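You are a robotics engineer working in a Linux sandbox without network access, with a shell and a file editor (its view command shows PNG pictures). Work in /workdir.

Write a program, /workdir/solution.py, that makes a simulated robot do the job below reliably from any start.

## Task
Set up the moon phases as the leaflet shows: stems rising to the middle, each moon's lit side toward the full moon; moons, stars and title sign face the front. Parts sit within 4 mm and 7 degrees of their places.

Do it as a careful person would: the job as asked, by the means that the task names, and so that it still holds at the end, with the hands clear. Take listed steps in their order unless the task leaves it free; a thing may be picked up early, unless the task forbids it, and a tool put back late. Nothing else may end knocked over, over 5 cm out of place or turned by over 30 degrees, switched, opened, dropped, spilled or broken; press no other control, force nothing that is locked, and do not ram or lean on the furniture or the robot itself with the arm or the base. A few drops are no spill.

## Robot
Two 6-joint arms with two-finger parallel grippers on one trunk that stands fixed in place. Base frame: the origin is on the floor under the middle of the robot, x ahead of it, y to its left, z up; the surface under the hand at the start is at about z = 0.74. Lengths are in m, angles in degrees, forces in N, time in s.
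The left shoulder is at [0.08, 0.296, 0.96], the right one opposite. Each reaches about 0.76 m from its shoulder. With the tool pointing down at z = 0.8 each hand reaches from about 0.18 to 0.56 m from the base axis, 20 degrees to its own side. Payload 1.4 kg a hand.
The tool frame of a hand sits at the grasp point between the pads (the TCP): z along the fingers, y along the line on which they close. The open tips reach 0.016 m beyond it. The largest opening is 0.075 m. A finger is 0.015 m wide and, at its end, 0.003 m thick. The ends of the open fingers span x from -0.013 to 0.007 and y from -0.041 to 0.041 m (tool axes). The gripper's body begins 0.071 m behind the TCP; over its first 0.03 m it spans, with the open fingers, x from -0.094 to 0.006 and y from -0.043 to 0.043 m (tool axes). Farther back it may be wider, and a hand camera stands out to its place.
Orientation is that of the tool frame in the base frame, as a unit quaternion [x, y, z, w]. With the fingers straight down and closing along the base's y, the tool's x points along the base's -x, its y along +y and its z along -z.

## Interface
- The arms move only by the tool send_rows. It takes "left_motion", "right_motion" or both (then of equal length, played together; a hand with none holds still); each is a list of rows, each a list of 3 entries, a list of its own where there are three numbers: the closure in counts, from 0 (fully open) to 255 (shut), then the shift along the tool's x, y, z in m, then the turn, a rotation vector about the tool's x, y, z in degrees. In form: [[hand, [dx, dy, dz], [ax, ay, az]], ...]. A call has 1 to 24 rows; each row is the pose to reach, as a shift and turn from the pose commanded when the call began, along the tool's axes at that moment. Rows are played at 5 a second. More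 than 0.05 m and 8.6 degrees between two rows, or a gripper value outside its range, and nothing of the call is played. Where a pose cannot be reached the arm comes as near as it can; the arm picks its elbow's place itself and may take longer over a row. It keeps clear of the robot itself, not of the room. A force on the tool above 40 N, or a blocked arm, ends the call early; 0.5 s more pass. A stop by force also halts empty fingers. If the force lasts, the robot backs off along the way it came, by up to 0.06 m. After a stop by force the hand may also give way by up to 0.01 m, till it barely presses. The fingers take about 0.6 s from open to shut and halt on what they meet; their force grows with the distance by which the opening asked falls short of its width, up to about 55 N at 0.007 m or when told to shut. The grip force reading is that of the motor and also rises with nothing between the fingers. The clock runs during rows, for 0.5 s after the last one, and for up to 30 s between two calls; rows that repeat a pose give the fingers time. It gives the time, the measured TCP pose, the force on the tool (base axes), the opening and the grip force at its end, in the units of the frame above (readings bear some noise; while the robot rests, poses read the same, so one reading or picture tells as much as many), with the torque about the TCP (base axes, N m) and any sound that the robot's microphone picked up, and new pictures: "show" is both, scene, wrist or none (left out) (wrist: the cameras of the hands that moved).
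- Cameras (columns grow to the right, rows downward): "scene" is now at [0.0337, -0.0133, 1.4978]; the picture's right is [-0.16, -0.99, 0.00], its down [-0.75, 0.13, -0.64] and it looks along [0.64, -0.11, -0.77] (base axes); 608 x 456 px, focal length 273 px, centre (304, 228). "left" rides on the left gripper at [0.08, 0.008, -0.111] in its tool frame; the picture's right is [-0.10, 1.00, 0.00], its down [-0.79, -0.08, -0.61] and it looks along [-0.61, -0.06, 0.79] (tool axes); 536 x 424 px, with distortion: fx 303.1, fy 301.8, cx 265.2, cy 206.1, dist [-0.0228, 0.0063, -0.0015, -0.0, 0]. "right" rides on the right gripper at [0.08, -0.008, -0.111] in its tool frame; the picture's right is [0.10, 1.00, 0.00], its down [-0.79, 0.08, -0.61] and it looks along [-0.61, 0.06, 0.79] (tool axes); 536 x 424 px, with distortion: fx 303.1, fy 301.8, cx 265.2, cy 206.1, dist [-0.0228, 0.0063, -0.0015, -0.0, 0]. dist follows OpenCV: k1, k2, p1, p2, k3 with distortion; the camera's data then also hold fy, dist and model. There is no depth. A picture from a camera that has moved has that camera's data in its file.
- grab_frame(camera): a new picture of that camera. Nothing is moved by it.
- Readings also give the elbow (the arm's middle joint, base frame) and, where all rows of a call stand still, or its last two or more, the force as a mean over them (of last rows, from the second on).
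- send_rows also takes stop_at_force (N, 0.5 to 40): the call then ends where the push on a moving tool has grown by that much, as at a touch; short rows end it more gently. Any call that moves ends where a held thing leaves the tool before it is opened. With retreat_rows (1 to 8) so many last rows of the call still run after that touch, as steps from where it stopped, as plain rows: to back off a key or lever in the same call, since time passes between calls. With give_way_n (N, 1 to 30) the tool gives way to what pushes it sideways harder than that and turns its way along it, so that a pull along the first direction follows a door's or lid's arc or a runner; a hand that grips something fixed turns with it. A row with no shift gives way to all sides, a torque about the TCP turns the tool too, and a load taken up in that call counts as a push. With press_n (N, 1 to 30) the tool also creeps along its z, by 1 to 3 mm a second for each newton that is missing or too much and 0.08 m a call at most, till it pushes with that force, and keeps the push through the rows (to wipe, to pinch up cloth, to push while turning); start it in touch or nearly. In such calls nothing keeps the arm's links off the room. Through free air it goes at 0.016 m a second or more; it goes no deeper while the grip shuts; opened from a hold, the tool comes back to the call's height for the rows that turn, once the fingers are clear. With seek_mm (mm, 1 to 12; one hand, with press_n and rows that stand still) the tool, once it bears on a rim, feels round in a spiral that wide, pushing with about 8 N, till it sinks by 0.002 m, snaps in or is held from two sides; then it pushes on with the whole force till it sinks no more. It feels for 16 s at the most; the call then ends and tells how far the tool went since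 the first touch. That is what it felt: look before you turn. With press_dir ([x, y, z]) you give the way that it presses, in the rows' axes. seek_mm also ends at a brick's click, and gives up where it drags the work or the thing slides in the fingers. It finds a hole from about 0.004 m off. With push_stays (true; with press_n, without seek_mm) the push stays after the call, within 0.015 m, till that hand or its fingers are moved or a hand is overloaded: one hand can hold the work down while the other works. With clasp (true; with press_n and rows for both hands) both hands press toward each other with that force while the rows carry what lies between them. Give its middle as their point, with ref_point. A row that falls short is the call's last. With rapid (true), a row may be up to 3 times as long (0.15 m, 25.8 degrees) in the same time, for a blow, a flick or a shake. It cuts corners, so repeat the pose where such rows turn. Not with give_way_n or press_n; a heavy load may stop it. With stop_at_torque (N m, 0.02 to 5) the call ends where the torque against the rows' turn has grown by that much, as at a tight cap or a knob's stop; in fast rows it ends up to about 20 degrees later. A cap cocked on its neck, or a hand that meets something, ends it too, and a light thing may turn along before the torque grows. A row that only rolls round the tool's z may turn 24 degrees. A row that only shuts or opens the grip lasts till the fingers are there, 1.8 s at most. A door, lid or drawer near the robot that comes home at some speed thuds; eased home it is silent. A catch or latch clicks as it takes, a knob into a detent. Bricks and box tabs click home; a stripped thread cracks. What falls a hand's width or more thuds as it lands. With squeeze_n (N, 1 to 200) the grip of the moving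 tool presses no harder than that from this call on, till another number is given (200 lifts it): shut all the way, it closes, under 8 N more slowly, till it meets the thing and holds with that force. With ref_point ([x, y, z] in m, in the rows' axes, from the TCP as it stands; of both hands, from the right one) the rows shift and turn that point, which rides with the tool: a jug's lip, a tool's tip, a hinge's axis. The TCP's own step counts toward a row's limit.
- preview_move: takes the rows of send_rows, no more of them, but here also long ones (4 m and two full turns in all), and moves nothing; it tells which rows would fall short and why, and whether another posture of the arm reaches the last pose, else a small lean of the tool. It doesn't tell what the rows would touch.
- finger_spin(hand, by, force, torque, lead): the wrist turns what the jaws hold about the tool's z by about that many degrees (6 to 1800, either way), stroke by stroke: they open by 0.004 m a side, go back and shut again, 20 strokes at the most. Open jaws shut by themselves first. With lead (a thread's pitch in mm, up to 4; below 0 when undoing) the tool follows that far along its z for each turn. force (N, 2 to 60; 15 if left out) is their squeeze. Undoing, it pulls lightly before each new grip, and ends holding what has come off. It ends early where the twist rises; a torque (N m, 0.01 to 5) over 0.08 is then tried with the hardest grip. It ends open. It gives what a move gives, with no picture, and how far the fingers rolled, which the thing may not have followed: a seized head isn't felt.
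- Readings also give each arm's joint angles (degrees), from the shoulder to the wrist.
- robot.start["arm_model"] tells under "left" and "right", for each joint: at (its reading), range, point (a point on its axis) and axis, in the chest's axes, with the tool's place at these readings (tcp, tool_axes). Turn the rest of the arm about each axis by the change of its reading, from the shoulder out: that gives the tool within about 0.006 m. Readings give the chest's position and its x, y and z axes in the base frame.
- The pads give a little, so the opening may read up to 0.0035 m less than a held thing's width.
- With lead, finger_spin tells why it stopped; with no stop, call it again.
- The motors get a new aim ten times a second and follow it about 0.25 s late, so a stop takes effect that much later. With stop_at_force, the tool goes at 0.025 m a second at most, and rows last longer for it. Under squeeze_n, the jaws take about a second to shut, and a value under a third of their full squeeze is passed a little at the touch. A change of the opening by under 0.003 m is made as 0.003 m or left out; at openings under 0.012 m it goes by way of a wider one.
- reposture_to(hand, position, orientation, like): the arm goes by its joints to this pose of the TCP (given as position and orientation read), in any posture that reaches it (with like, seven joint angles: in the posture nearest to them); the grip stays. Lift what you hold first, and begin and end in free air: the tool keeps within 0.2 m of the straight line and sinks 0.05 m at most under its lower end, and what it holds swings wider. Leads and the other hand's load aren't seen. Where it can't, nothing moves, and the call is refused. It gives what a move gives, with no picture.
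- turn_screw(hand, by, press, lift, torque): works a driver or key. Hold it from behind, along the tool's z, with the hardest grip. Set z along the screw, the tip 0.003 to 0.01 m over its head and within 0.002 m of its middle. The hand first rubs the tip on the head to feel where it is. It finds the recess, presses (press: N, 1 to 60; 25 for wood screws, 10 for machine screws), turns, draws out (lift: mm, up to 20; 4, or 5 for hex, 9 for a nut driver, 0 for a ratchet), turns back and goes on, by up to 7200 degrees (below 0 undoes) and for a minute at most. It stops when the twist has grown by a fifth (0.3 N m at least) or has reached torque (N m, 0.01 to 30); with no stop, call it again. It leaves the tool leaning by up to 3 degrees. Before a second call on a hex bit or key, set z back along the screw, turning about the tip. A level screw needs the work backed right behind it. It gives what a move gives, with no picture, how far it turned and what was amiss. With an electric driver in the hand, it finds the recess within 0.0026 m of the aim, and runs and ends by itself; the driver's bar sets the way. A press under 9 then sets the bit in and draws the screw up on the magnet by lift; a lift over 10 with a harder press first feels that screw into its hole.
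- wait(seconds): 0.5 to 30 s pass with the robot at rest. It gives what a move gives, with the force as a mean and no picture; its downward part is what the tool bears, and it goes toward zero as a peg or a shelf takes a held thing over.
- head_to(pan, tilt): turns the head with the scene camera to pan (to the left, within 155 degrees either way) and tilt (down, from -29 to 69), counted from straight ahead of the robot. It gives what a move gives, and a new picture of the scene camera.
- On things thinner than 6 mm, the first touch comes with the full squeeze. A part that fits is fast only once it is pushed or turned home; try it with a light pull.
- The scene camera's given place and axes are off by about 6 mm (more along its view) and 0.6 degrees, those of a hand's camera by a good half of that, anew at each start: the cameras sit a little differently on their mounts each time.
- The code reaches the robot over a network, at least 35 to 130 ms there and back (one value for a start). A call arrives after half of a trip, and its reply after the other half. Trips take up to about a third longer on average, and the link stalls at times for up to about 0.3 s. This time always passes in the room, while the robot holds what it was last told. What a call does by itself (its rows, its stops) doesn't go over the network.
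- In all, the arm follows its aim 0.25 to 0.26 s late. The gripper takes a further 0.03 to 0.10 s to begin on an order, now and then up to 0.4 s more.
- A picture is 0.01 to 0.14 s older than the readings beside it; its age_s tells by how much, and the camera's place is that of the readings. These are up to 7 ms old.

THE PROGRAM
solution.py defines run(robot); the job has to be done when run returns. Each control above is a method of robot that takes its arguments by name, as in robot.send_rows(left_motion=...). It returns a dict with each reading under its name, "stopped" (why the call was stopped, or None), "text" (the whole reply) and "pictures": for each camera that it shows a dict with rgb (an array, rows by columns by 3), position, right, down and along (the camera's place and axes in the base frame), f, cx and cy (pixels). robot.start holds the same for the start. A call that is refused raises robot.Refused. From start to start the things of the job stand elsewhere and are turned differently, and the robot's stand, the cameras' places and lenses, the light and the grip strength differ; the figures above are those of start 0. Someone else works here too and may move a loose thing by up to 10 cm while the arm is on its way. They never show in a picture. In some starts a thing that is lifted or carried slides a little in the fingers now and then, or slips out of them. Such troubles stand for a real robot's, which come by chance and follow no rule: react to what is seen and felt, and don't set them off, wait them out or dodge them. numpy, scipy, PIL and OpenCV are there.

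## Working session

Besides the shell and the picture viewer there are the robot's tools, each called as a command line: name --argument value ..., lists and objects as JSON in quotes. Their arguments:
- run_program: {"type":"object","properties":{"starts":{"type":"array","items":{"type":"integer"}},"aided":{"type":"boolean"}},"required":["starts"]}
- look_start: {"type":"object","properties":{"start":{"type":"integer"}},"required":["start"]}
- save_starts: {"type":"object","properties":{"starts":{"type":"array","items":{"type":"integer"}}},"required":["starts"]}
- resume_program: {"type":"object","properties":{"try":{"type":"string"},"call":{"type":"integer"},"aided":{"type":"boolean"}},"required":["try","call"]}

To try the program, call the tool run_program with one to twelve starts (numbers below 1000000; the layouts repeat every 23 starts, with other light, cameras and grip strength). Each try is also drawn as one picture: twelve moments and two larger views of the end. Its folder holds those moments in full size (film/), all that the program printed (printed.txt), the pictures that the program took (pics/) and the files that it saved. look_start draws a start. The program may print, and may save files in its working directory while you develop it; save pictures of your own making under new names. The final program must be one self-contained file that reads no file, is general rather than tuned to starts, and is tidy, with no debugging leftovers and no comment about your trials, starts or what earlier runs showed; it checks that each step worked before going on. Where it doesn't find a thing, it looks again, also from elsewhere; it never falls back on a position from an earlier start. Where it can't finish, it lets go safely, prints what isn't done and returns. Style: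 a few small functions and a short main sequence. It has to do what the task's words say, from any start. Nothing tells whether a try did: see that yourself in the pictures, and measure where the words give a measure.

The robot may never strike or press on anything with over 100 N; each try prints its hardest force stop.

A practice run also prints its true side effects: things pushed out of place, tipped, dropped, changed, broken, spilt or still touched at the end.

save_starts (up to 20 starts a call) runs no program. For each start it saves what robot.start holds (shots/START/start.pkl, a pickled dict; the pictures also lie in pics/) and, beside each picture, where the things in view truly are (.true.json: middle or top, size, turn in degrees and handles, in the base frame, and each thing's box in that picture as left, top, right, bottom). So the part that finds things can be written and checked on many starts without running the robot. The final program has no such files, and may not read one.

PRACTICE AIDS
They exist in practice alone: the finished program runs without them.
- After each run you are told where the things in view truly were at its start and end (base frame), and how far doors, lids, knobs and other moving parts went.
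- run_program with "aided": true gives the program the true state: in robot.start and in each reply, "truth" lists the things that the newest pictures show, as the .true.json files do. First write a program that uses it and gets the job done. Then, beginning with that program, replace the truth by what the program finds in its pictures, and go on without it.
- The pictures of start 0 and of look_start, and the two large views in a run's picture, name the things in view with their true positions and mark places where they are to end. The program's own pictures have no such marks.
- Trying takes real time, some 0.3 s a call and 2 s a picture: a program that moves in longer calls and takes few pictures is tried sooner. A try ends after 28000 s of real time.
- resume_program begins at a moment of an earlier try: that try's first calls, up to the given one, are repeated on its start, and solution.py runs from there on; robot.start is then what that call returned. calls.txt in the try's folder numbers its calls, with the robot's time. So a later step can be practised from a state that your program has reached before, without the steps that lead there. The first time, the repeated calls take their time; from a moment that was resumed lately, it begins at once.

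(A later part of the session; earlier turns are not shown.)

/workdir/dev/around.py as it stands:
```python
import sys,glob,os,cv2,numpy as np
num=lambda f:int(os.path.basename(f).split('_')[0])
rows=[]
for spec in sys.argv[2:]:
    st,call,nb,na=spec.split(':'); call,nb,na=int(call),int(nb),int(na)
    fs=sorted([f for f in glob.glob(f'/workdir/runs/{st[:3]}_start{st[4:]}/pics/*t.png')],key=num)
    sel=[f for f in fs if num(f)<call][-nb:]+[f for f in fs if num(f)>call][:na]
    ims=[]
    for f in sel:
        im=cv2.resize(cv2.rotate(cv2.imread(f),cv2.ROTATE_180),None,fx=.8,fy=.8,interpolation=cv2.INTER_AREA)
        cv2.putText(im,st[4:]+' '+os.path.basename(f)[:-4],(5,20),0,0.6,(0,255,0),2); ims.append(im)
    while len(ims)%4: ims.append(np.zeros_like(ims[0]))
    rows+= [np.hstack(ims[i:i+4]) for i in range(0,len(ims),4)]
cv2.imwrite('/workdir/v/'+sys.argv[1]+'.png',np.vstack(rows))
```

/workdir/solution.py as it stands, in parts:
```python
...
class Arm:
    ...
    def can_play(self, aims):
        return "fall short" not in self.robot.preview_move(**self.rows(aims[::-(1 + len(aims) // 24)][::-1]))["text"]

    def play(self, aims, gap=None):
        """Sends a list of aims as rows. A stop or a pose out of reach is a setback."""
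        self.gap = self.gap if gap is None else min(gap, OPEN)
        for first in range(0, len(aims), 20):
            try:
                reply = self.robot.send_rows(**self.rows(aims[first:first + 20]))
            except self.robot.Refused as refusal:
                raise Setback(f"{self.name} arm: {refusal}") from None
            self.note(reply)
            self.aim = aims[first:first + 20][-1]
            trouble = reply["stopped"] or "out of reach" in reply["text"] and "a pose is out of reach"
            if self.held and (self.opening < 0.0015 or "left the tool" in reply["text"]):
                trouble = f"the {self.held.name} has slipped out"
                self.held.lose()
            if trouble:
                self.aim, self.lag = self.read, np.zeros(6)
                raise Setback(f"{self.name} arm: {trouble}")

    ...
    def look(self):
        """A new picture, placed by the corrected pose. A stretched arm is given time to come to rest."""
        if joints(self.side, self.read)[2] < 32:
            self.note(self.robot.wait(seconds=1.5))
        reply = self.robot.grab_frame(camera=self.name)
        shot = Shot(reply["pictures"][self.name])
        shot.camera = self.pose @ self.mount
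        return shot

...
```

View /workdir/v/a.png

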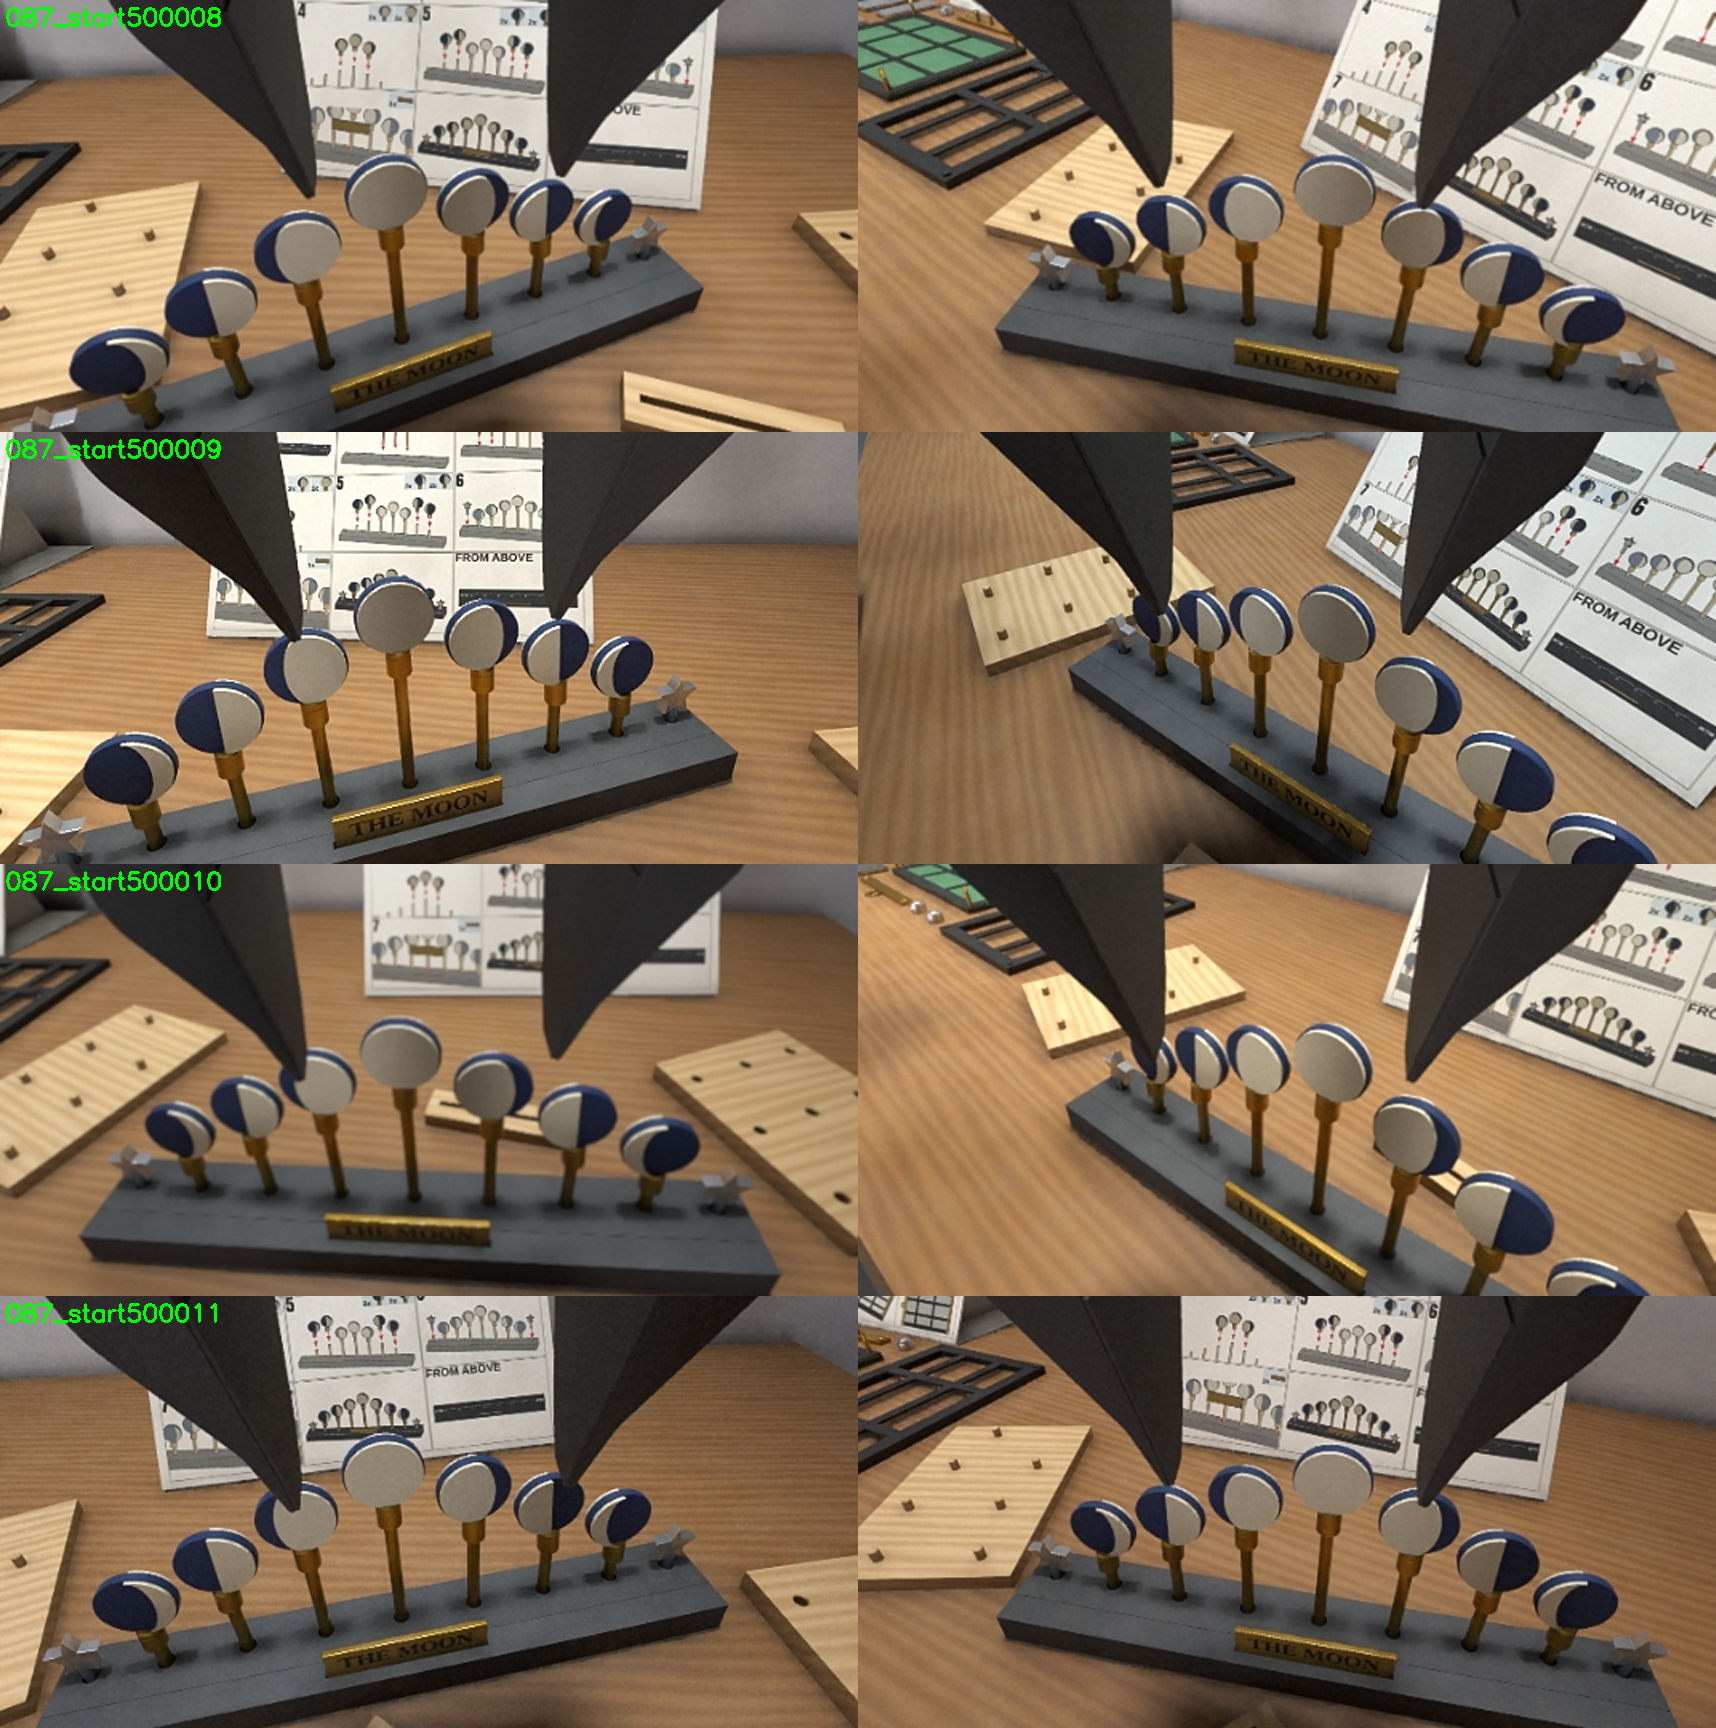

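View /workdir/v/b.png

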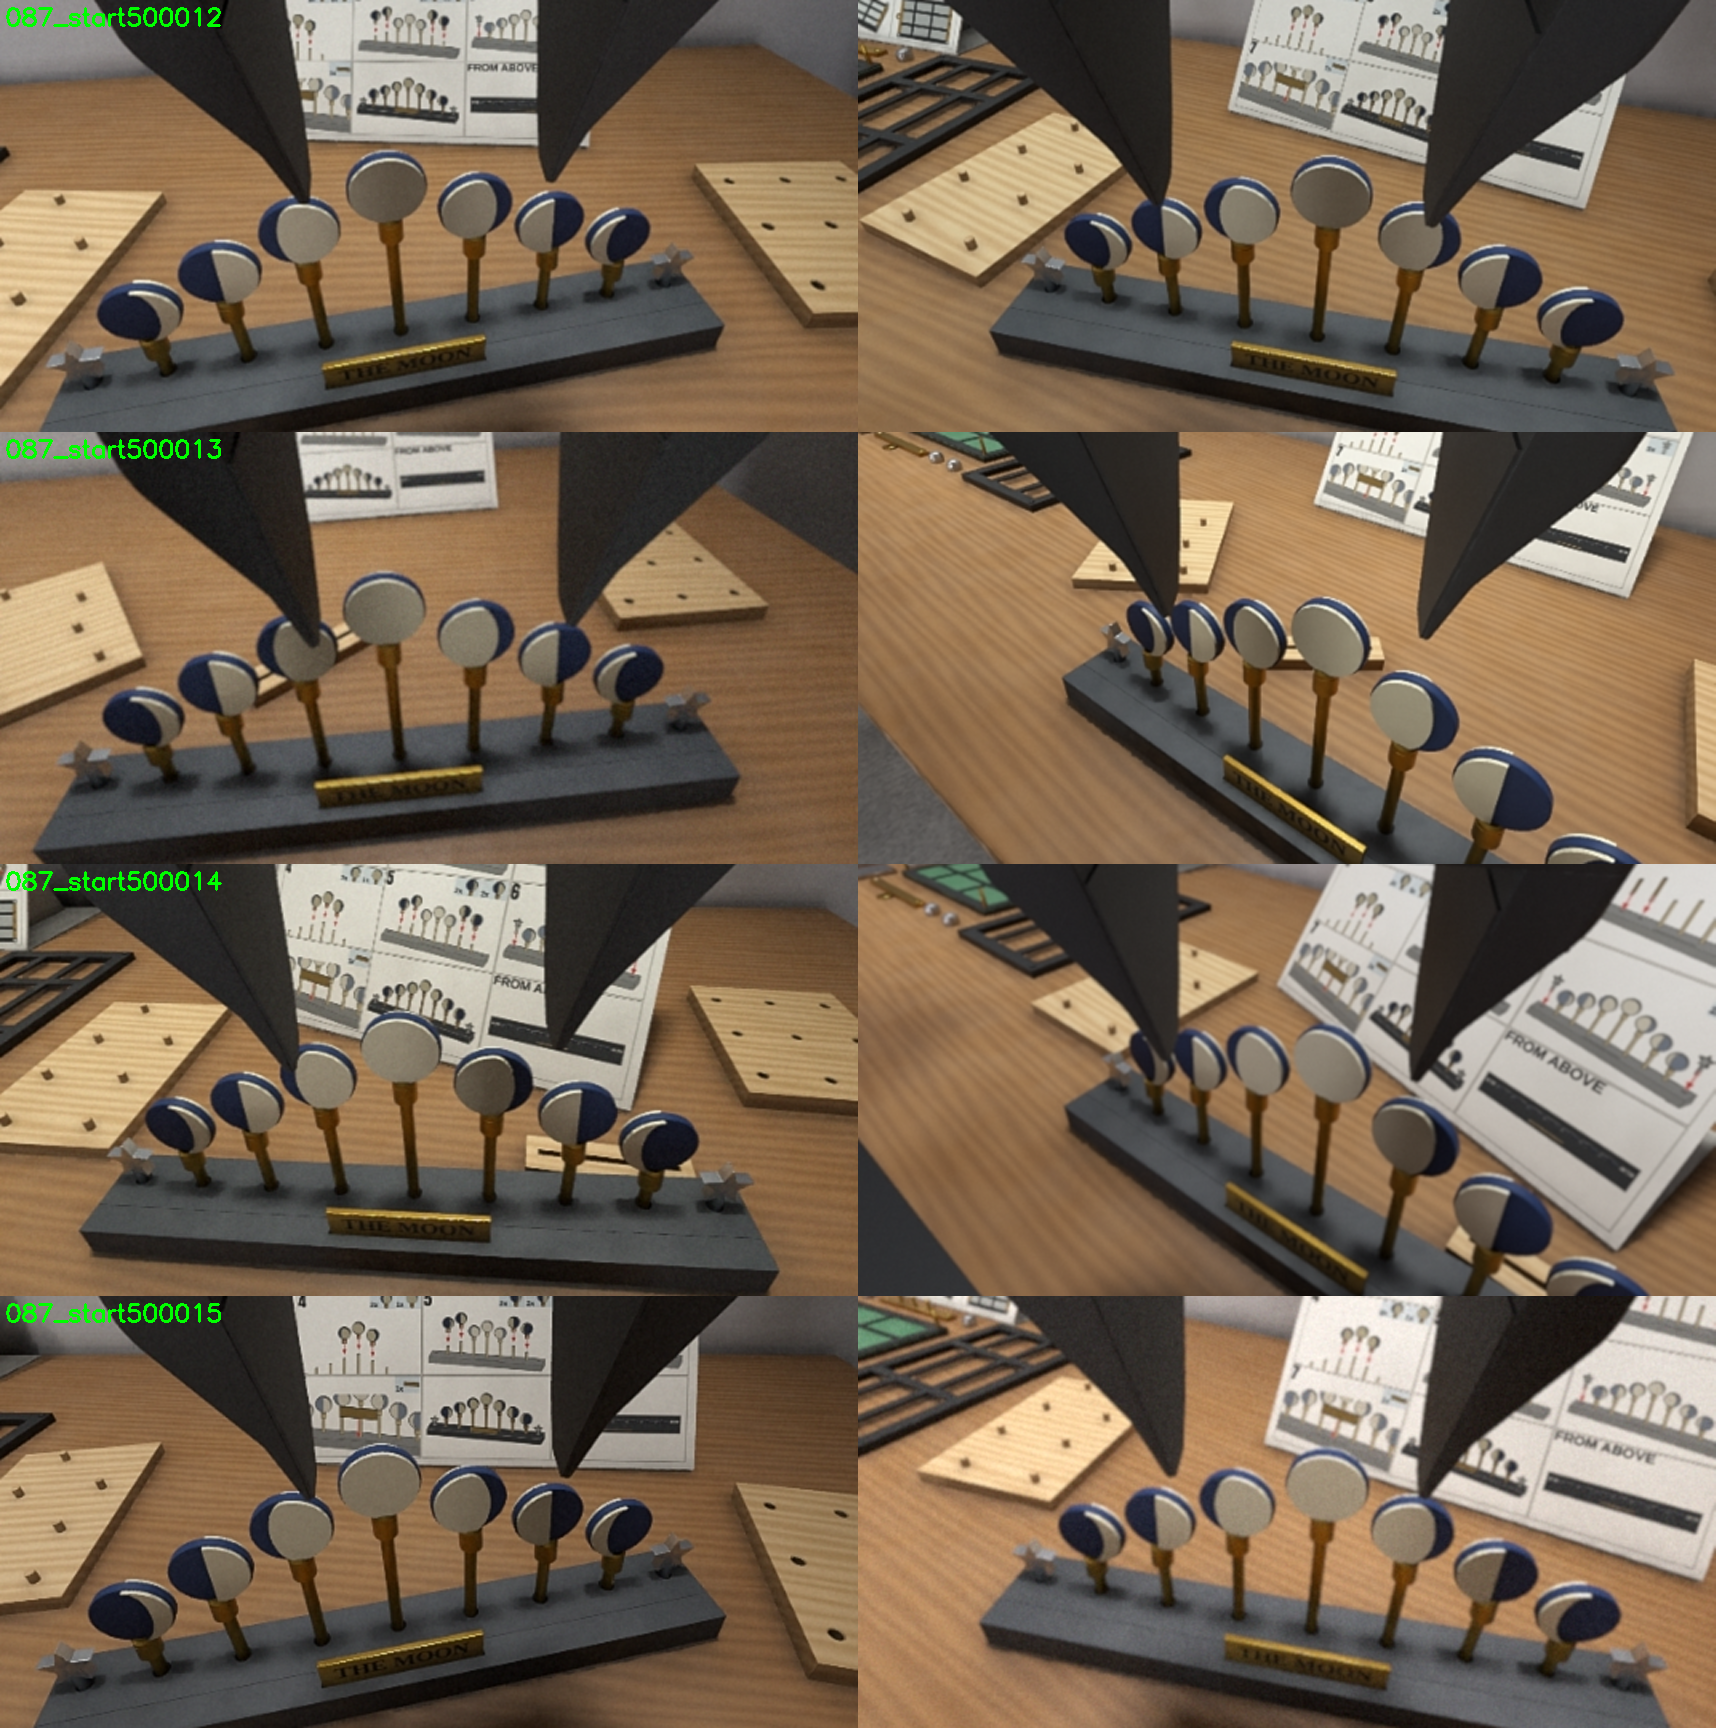

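View /workdir/v/c.png

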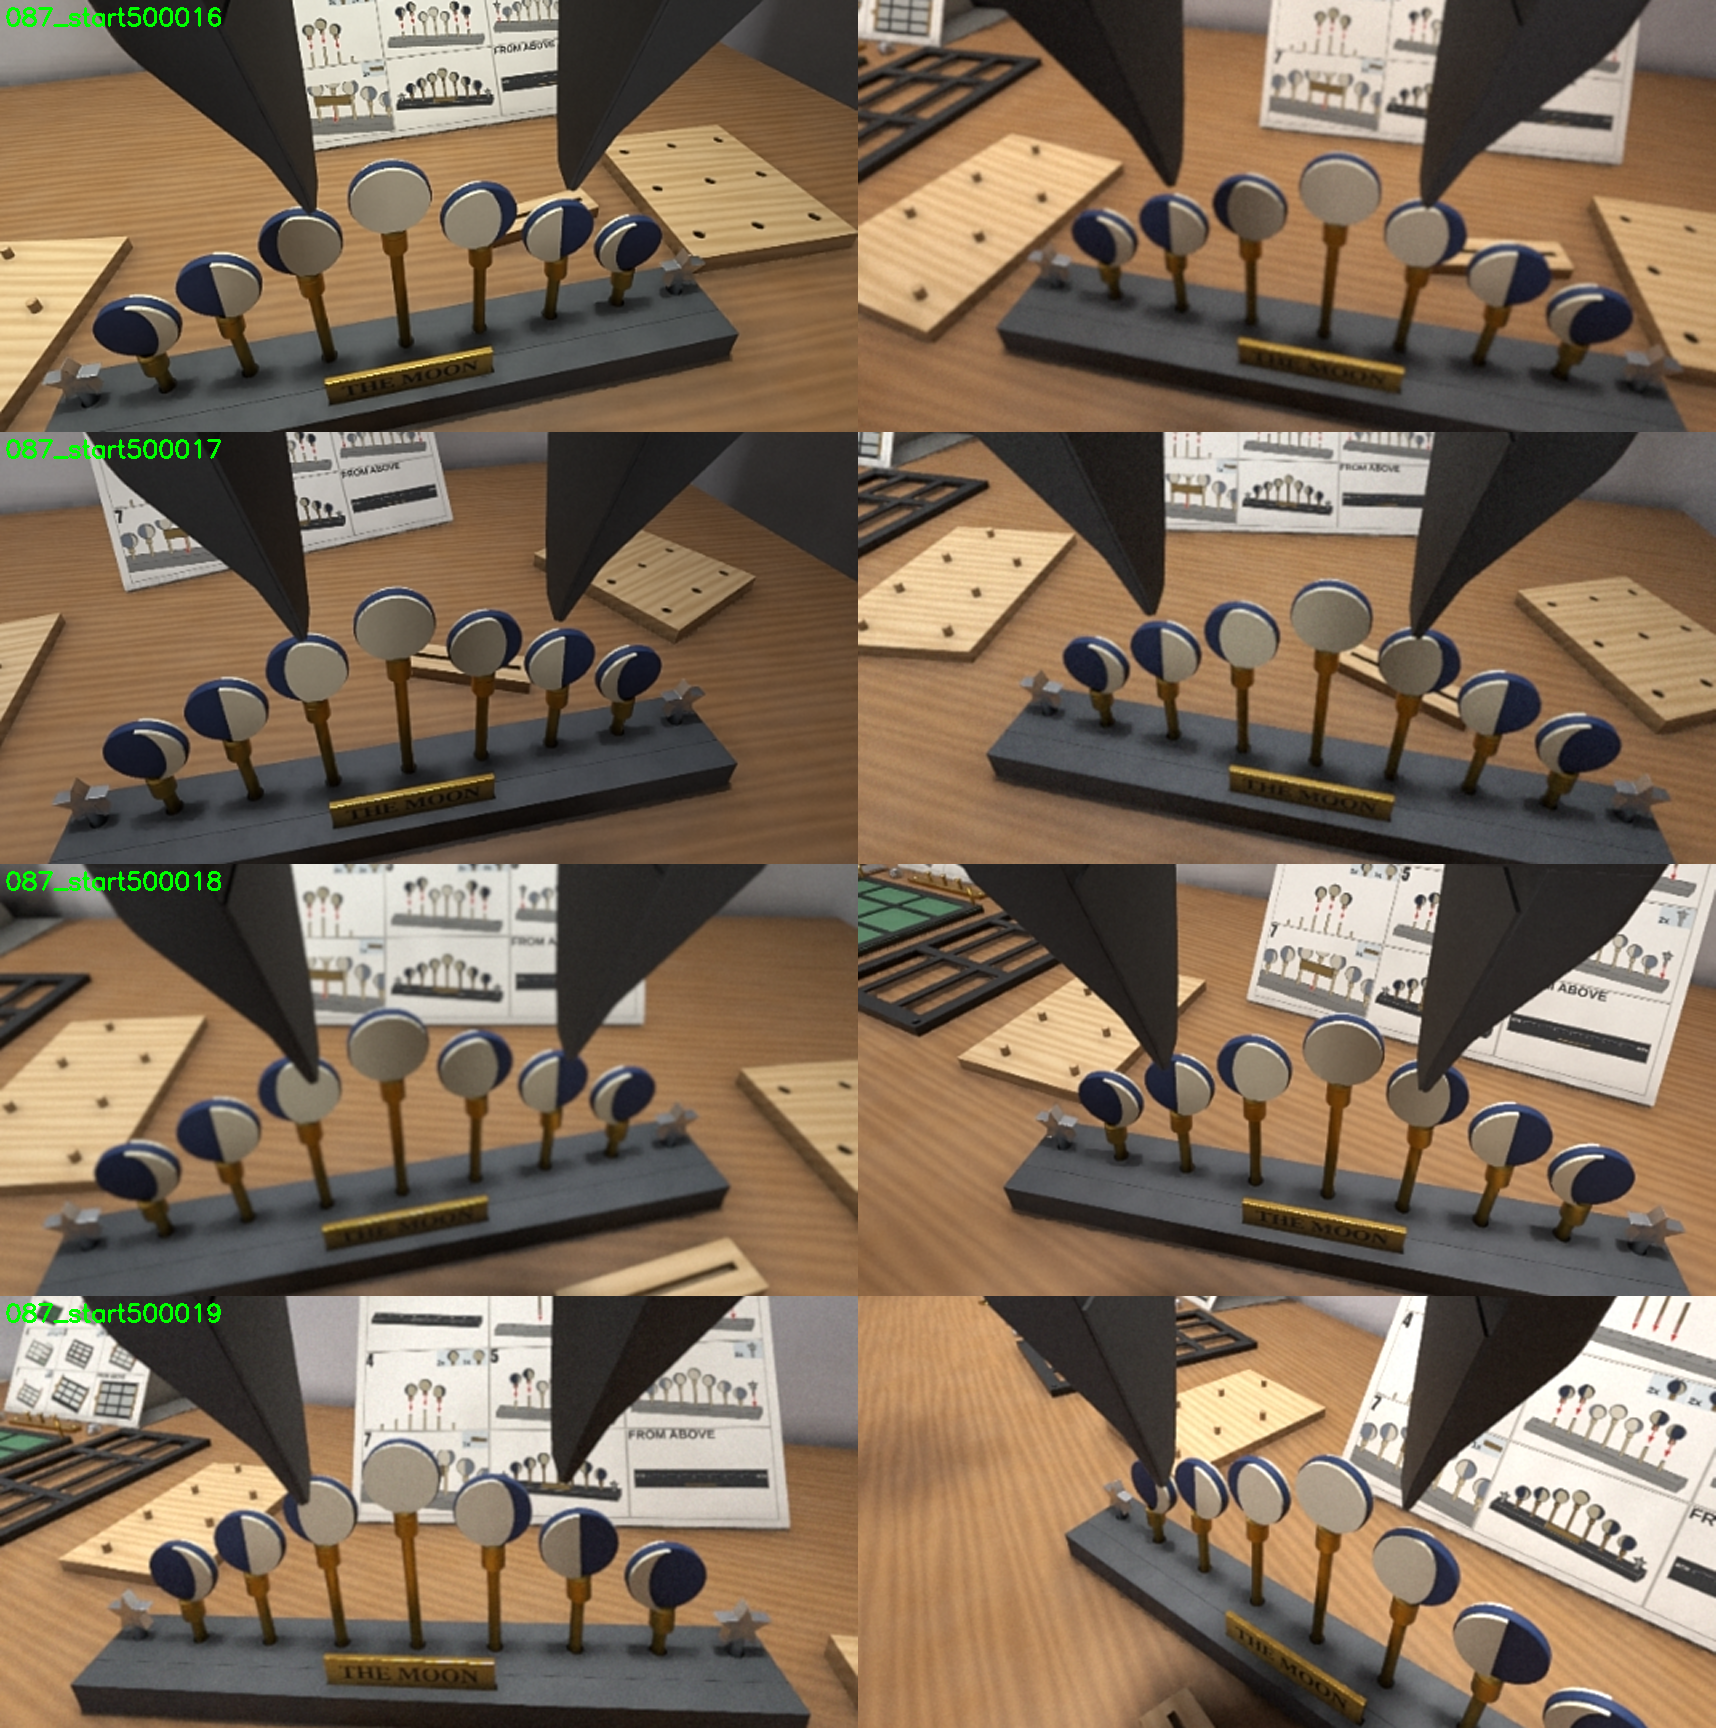

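```bash
cd /workdir && python dev/around.py a 087_500019:1082:6:2 087_500018:933:3:1 087_500017:970:3:1; grep -n head_to runs/087_start500019/calls.txt | tail -1; awk '$1>=985 && $1<=1025' runs/087_start500019/calls.txt | sed 's/send_rows/S/;s/preview_move/p/;s/grab_frame/G/' | tr '\n' ';'; echo; cmp solution.py dev/final_v3.py && cmp solution.py runs/087_start500019/solution.py && echo same
```

```text
1023:1023 1340.3 s head_to
985 1279.8 s S;986 1282.0 s S;987 1282.0 s G;988 1283.5 s p;989 1287.0 s S;990 1287.0 s G;991 1287.7 s G;992 1292.7 s S;993 1294.8 s S;994 1297.0 s S;995 1299.0 s wait;996 1299.1 s G;997 1299.7 s G;998 1302.7 s S;999 1304.9 s S;1000 1307.1 s S;1001 1309.2 s S;1002 1311.4 s S;1003 1313.6 s S;1004 1315.7 s wait;1005 1315.7 s G;1006 1316.3 s G;1007 1319.3 s S;1008 1320.3 s S;1009 1321.0 s S;1010 1322.2 s S;1011 1323.6 s S;1012 1324.3 s S;1013 1325.7 s S;1014 1326.8 s S;1015 1326.9 s p;1016 1330.4 s S;1017 1330.6 s p;1018 1330.8 s p;1019 1331.0 s p;1020 1331.1 s p;1021 1335.7 s S;1022 1339.2 s S;1023 1340.3 s head_to;1024 1341.4 s p;1025 1341.6 s p;
same
```

View /workdir/v/a.png

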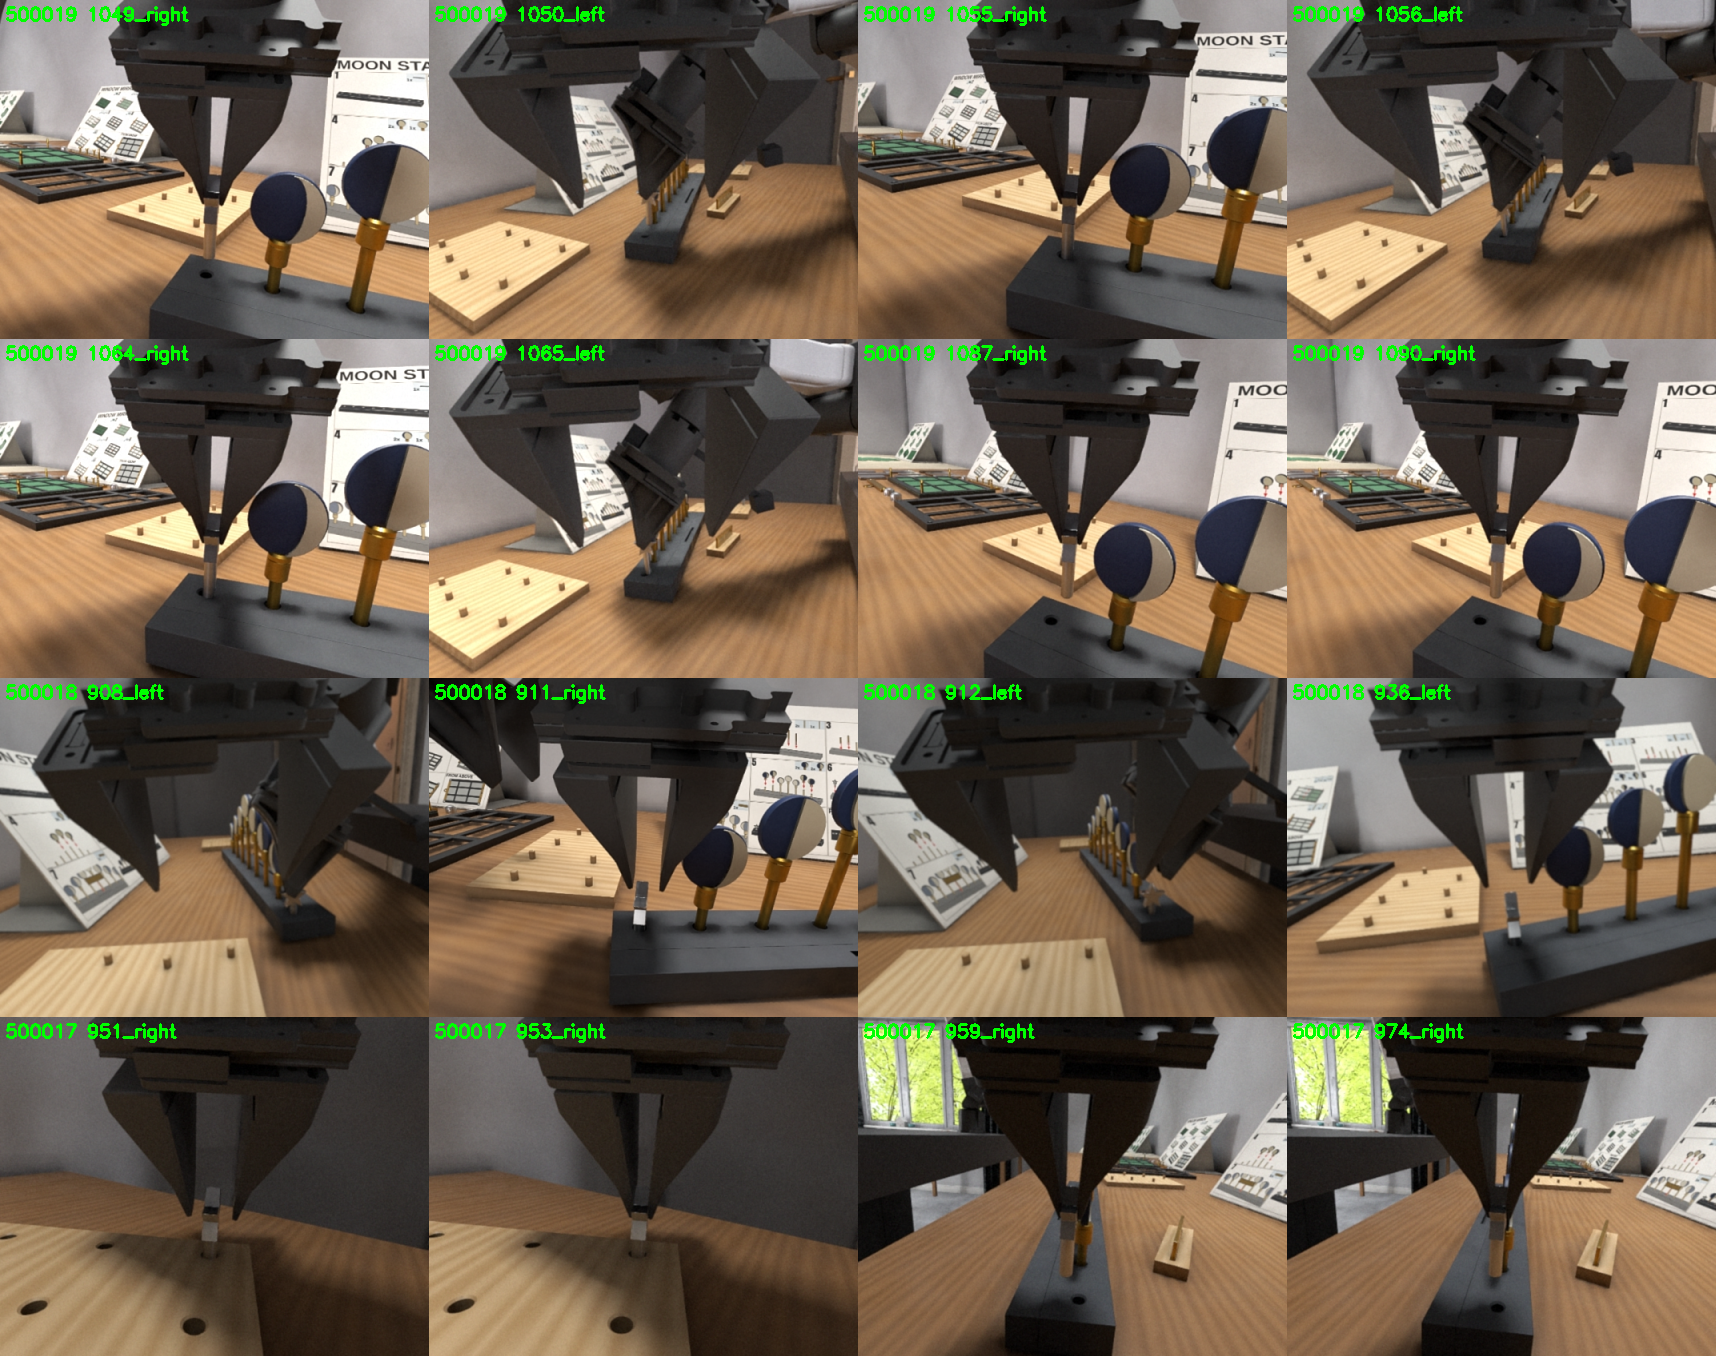

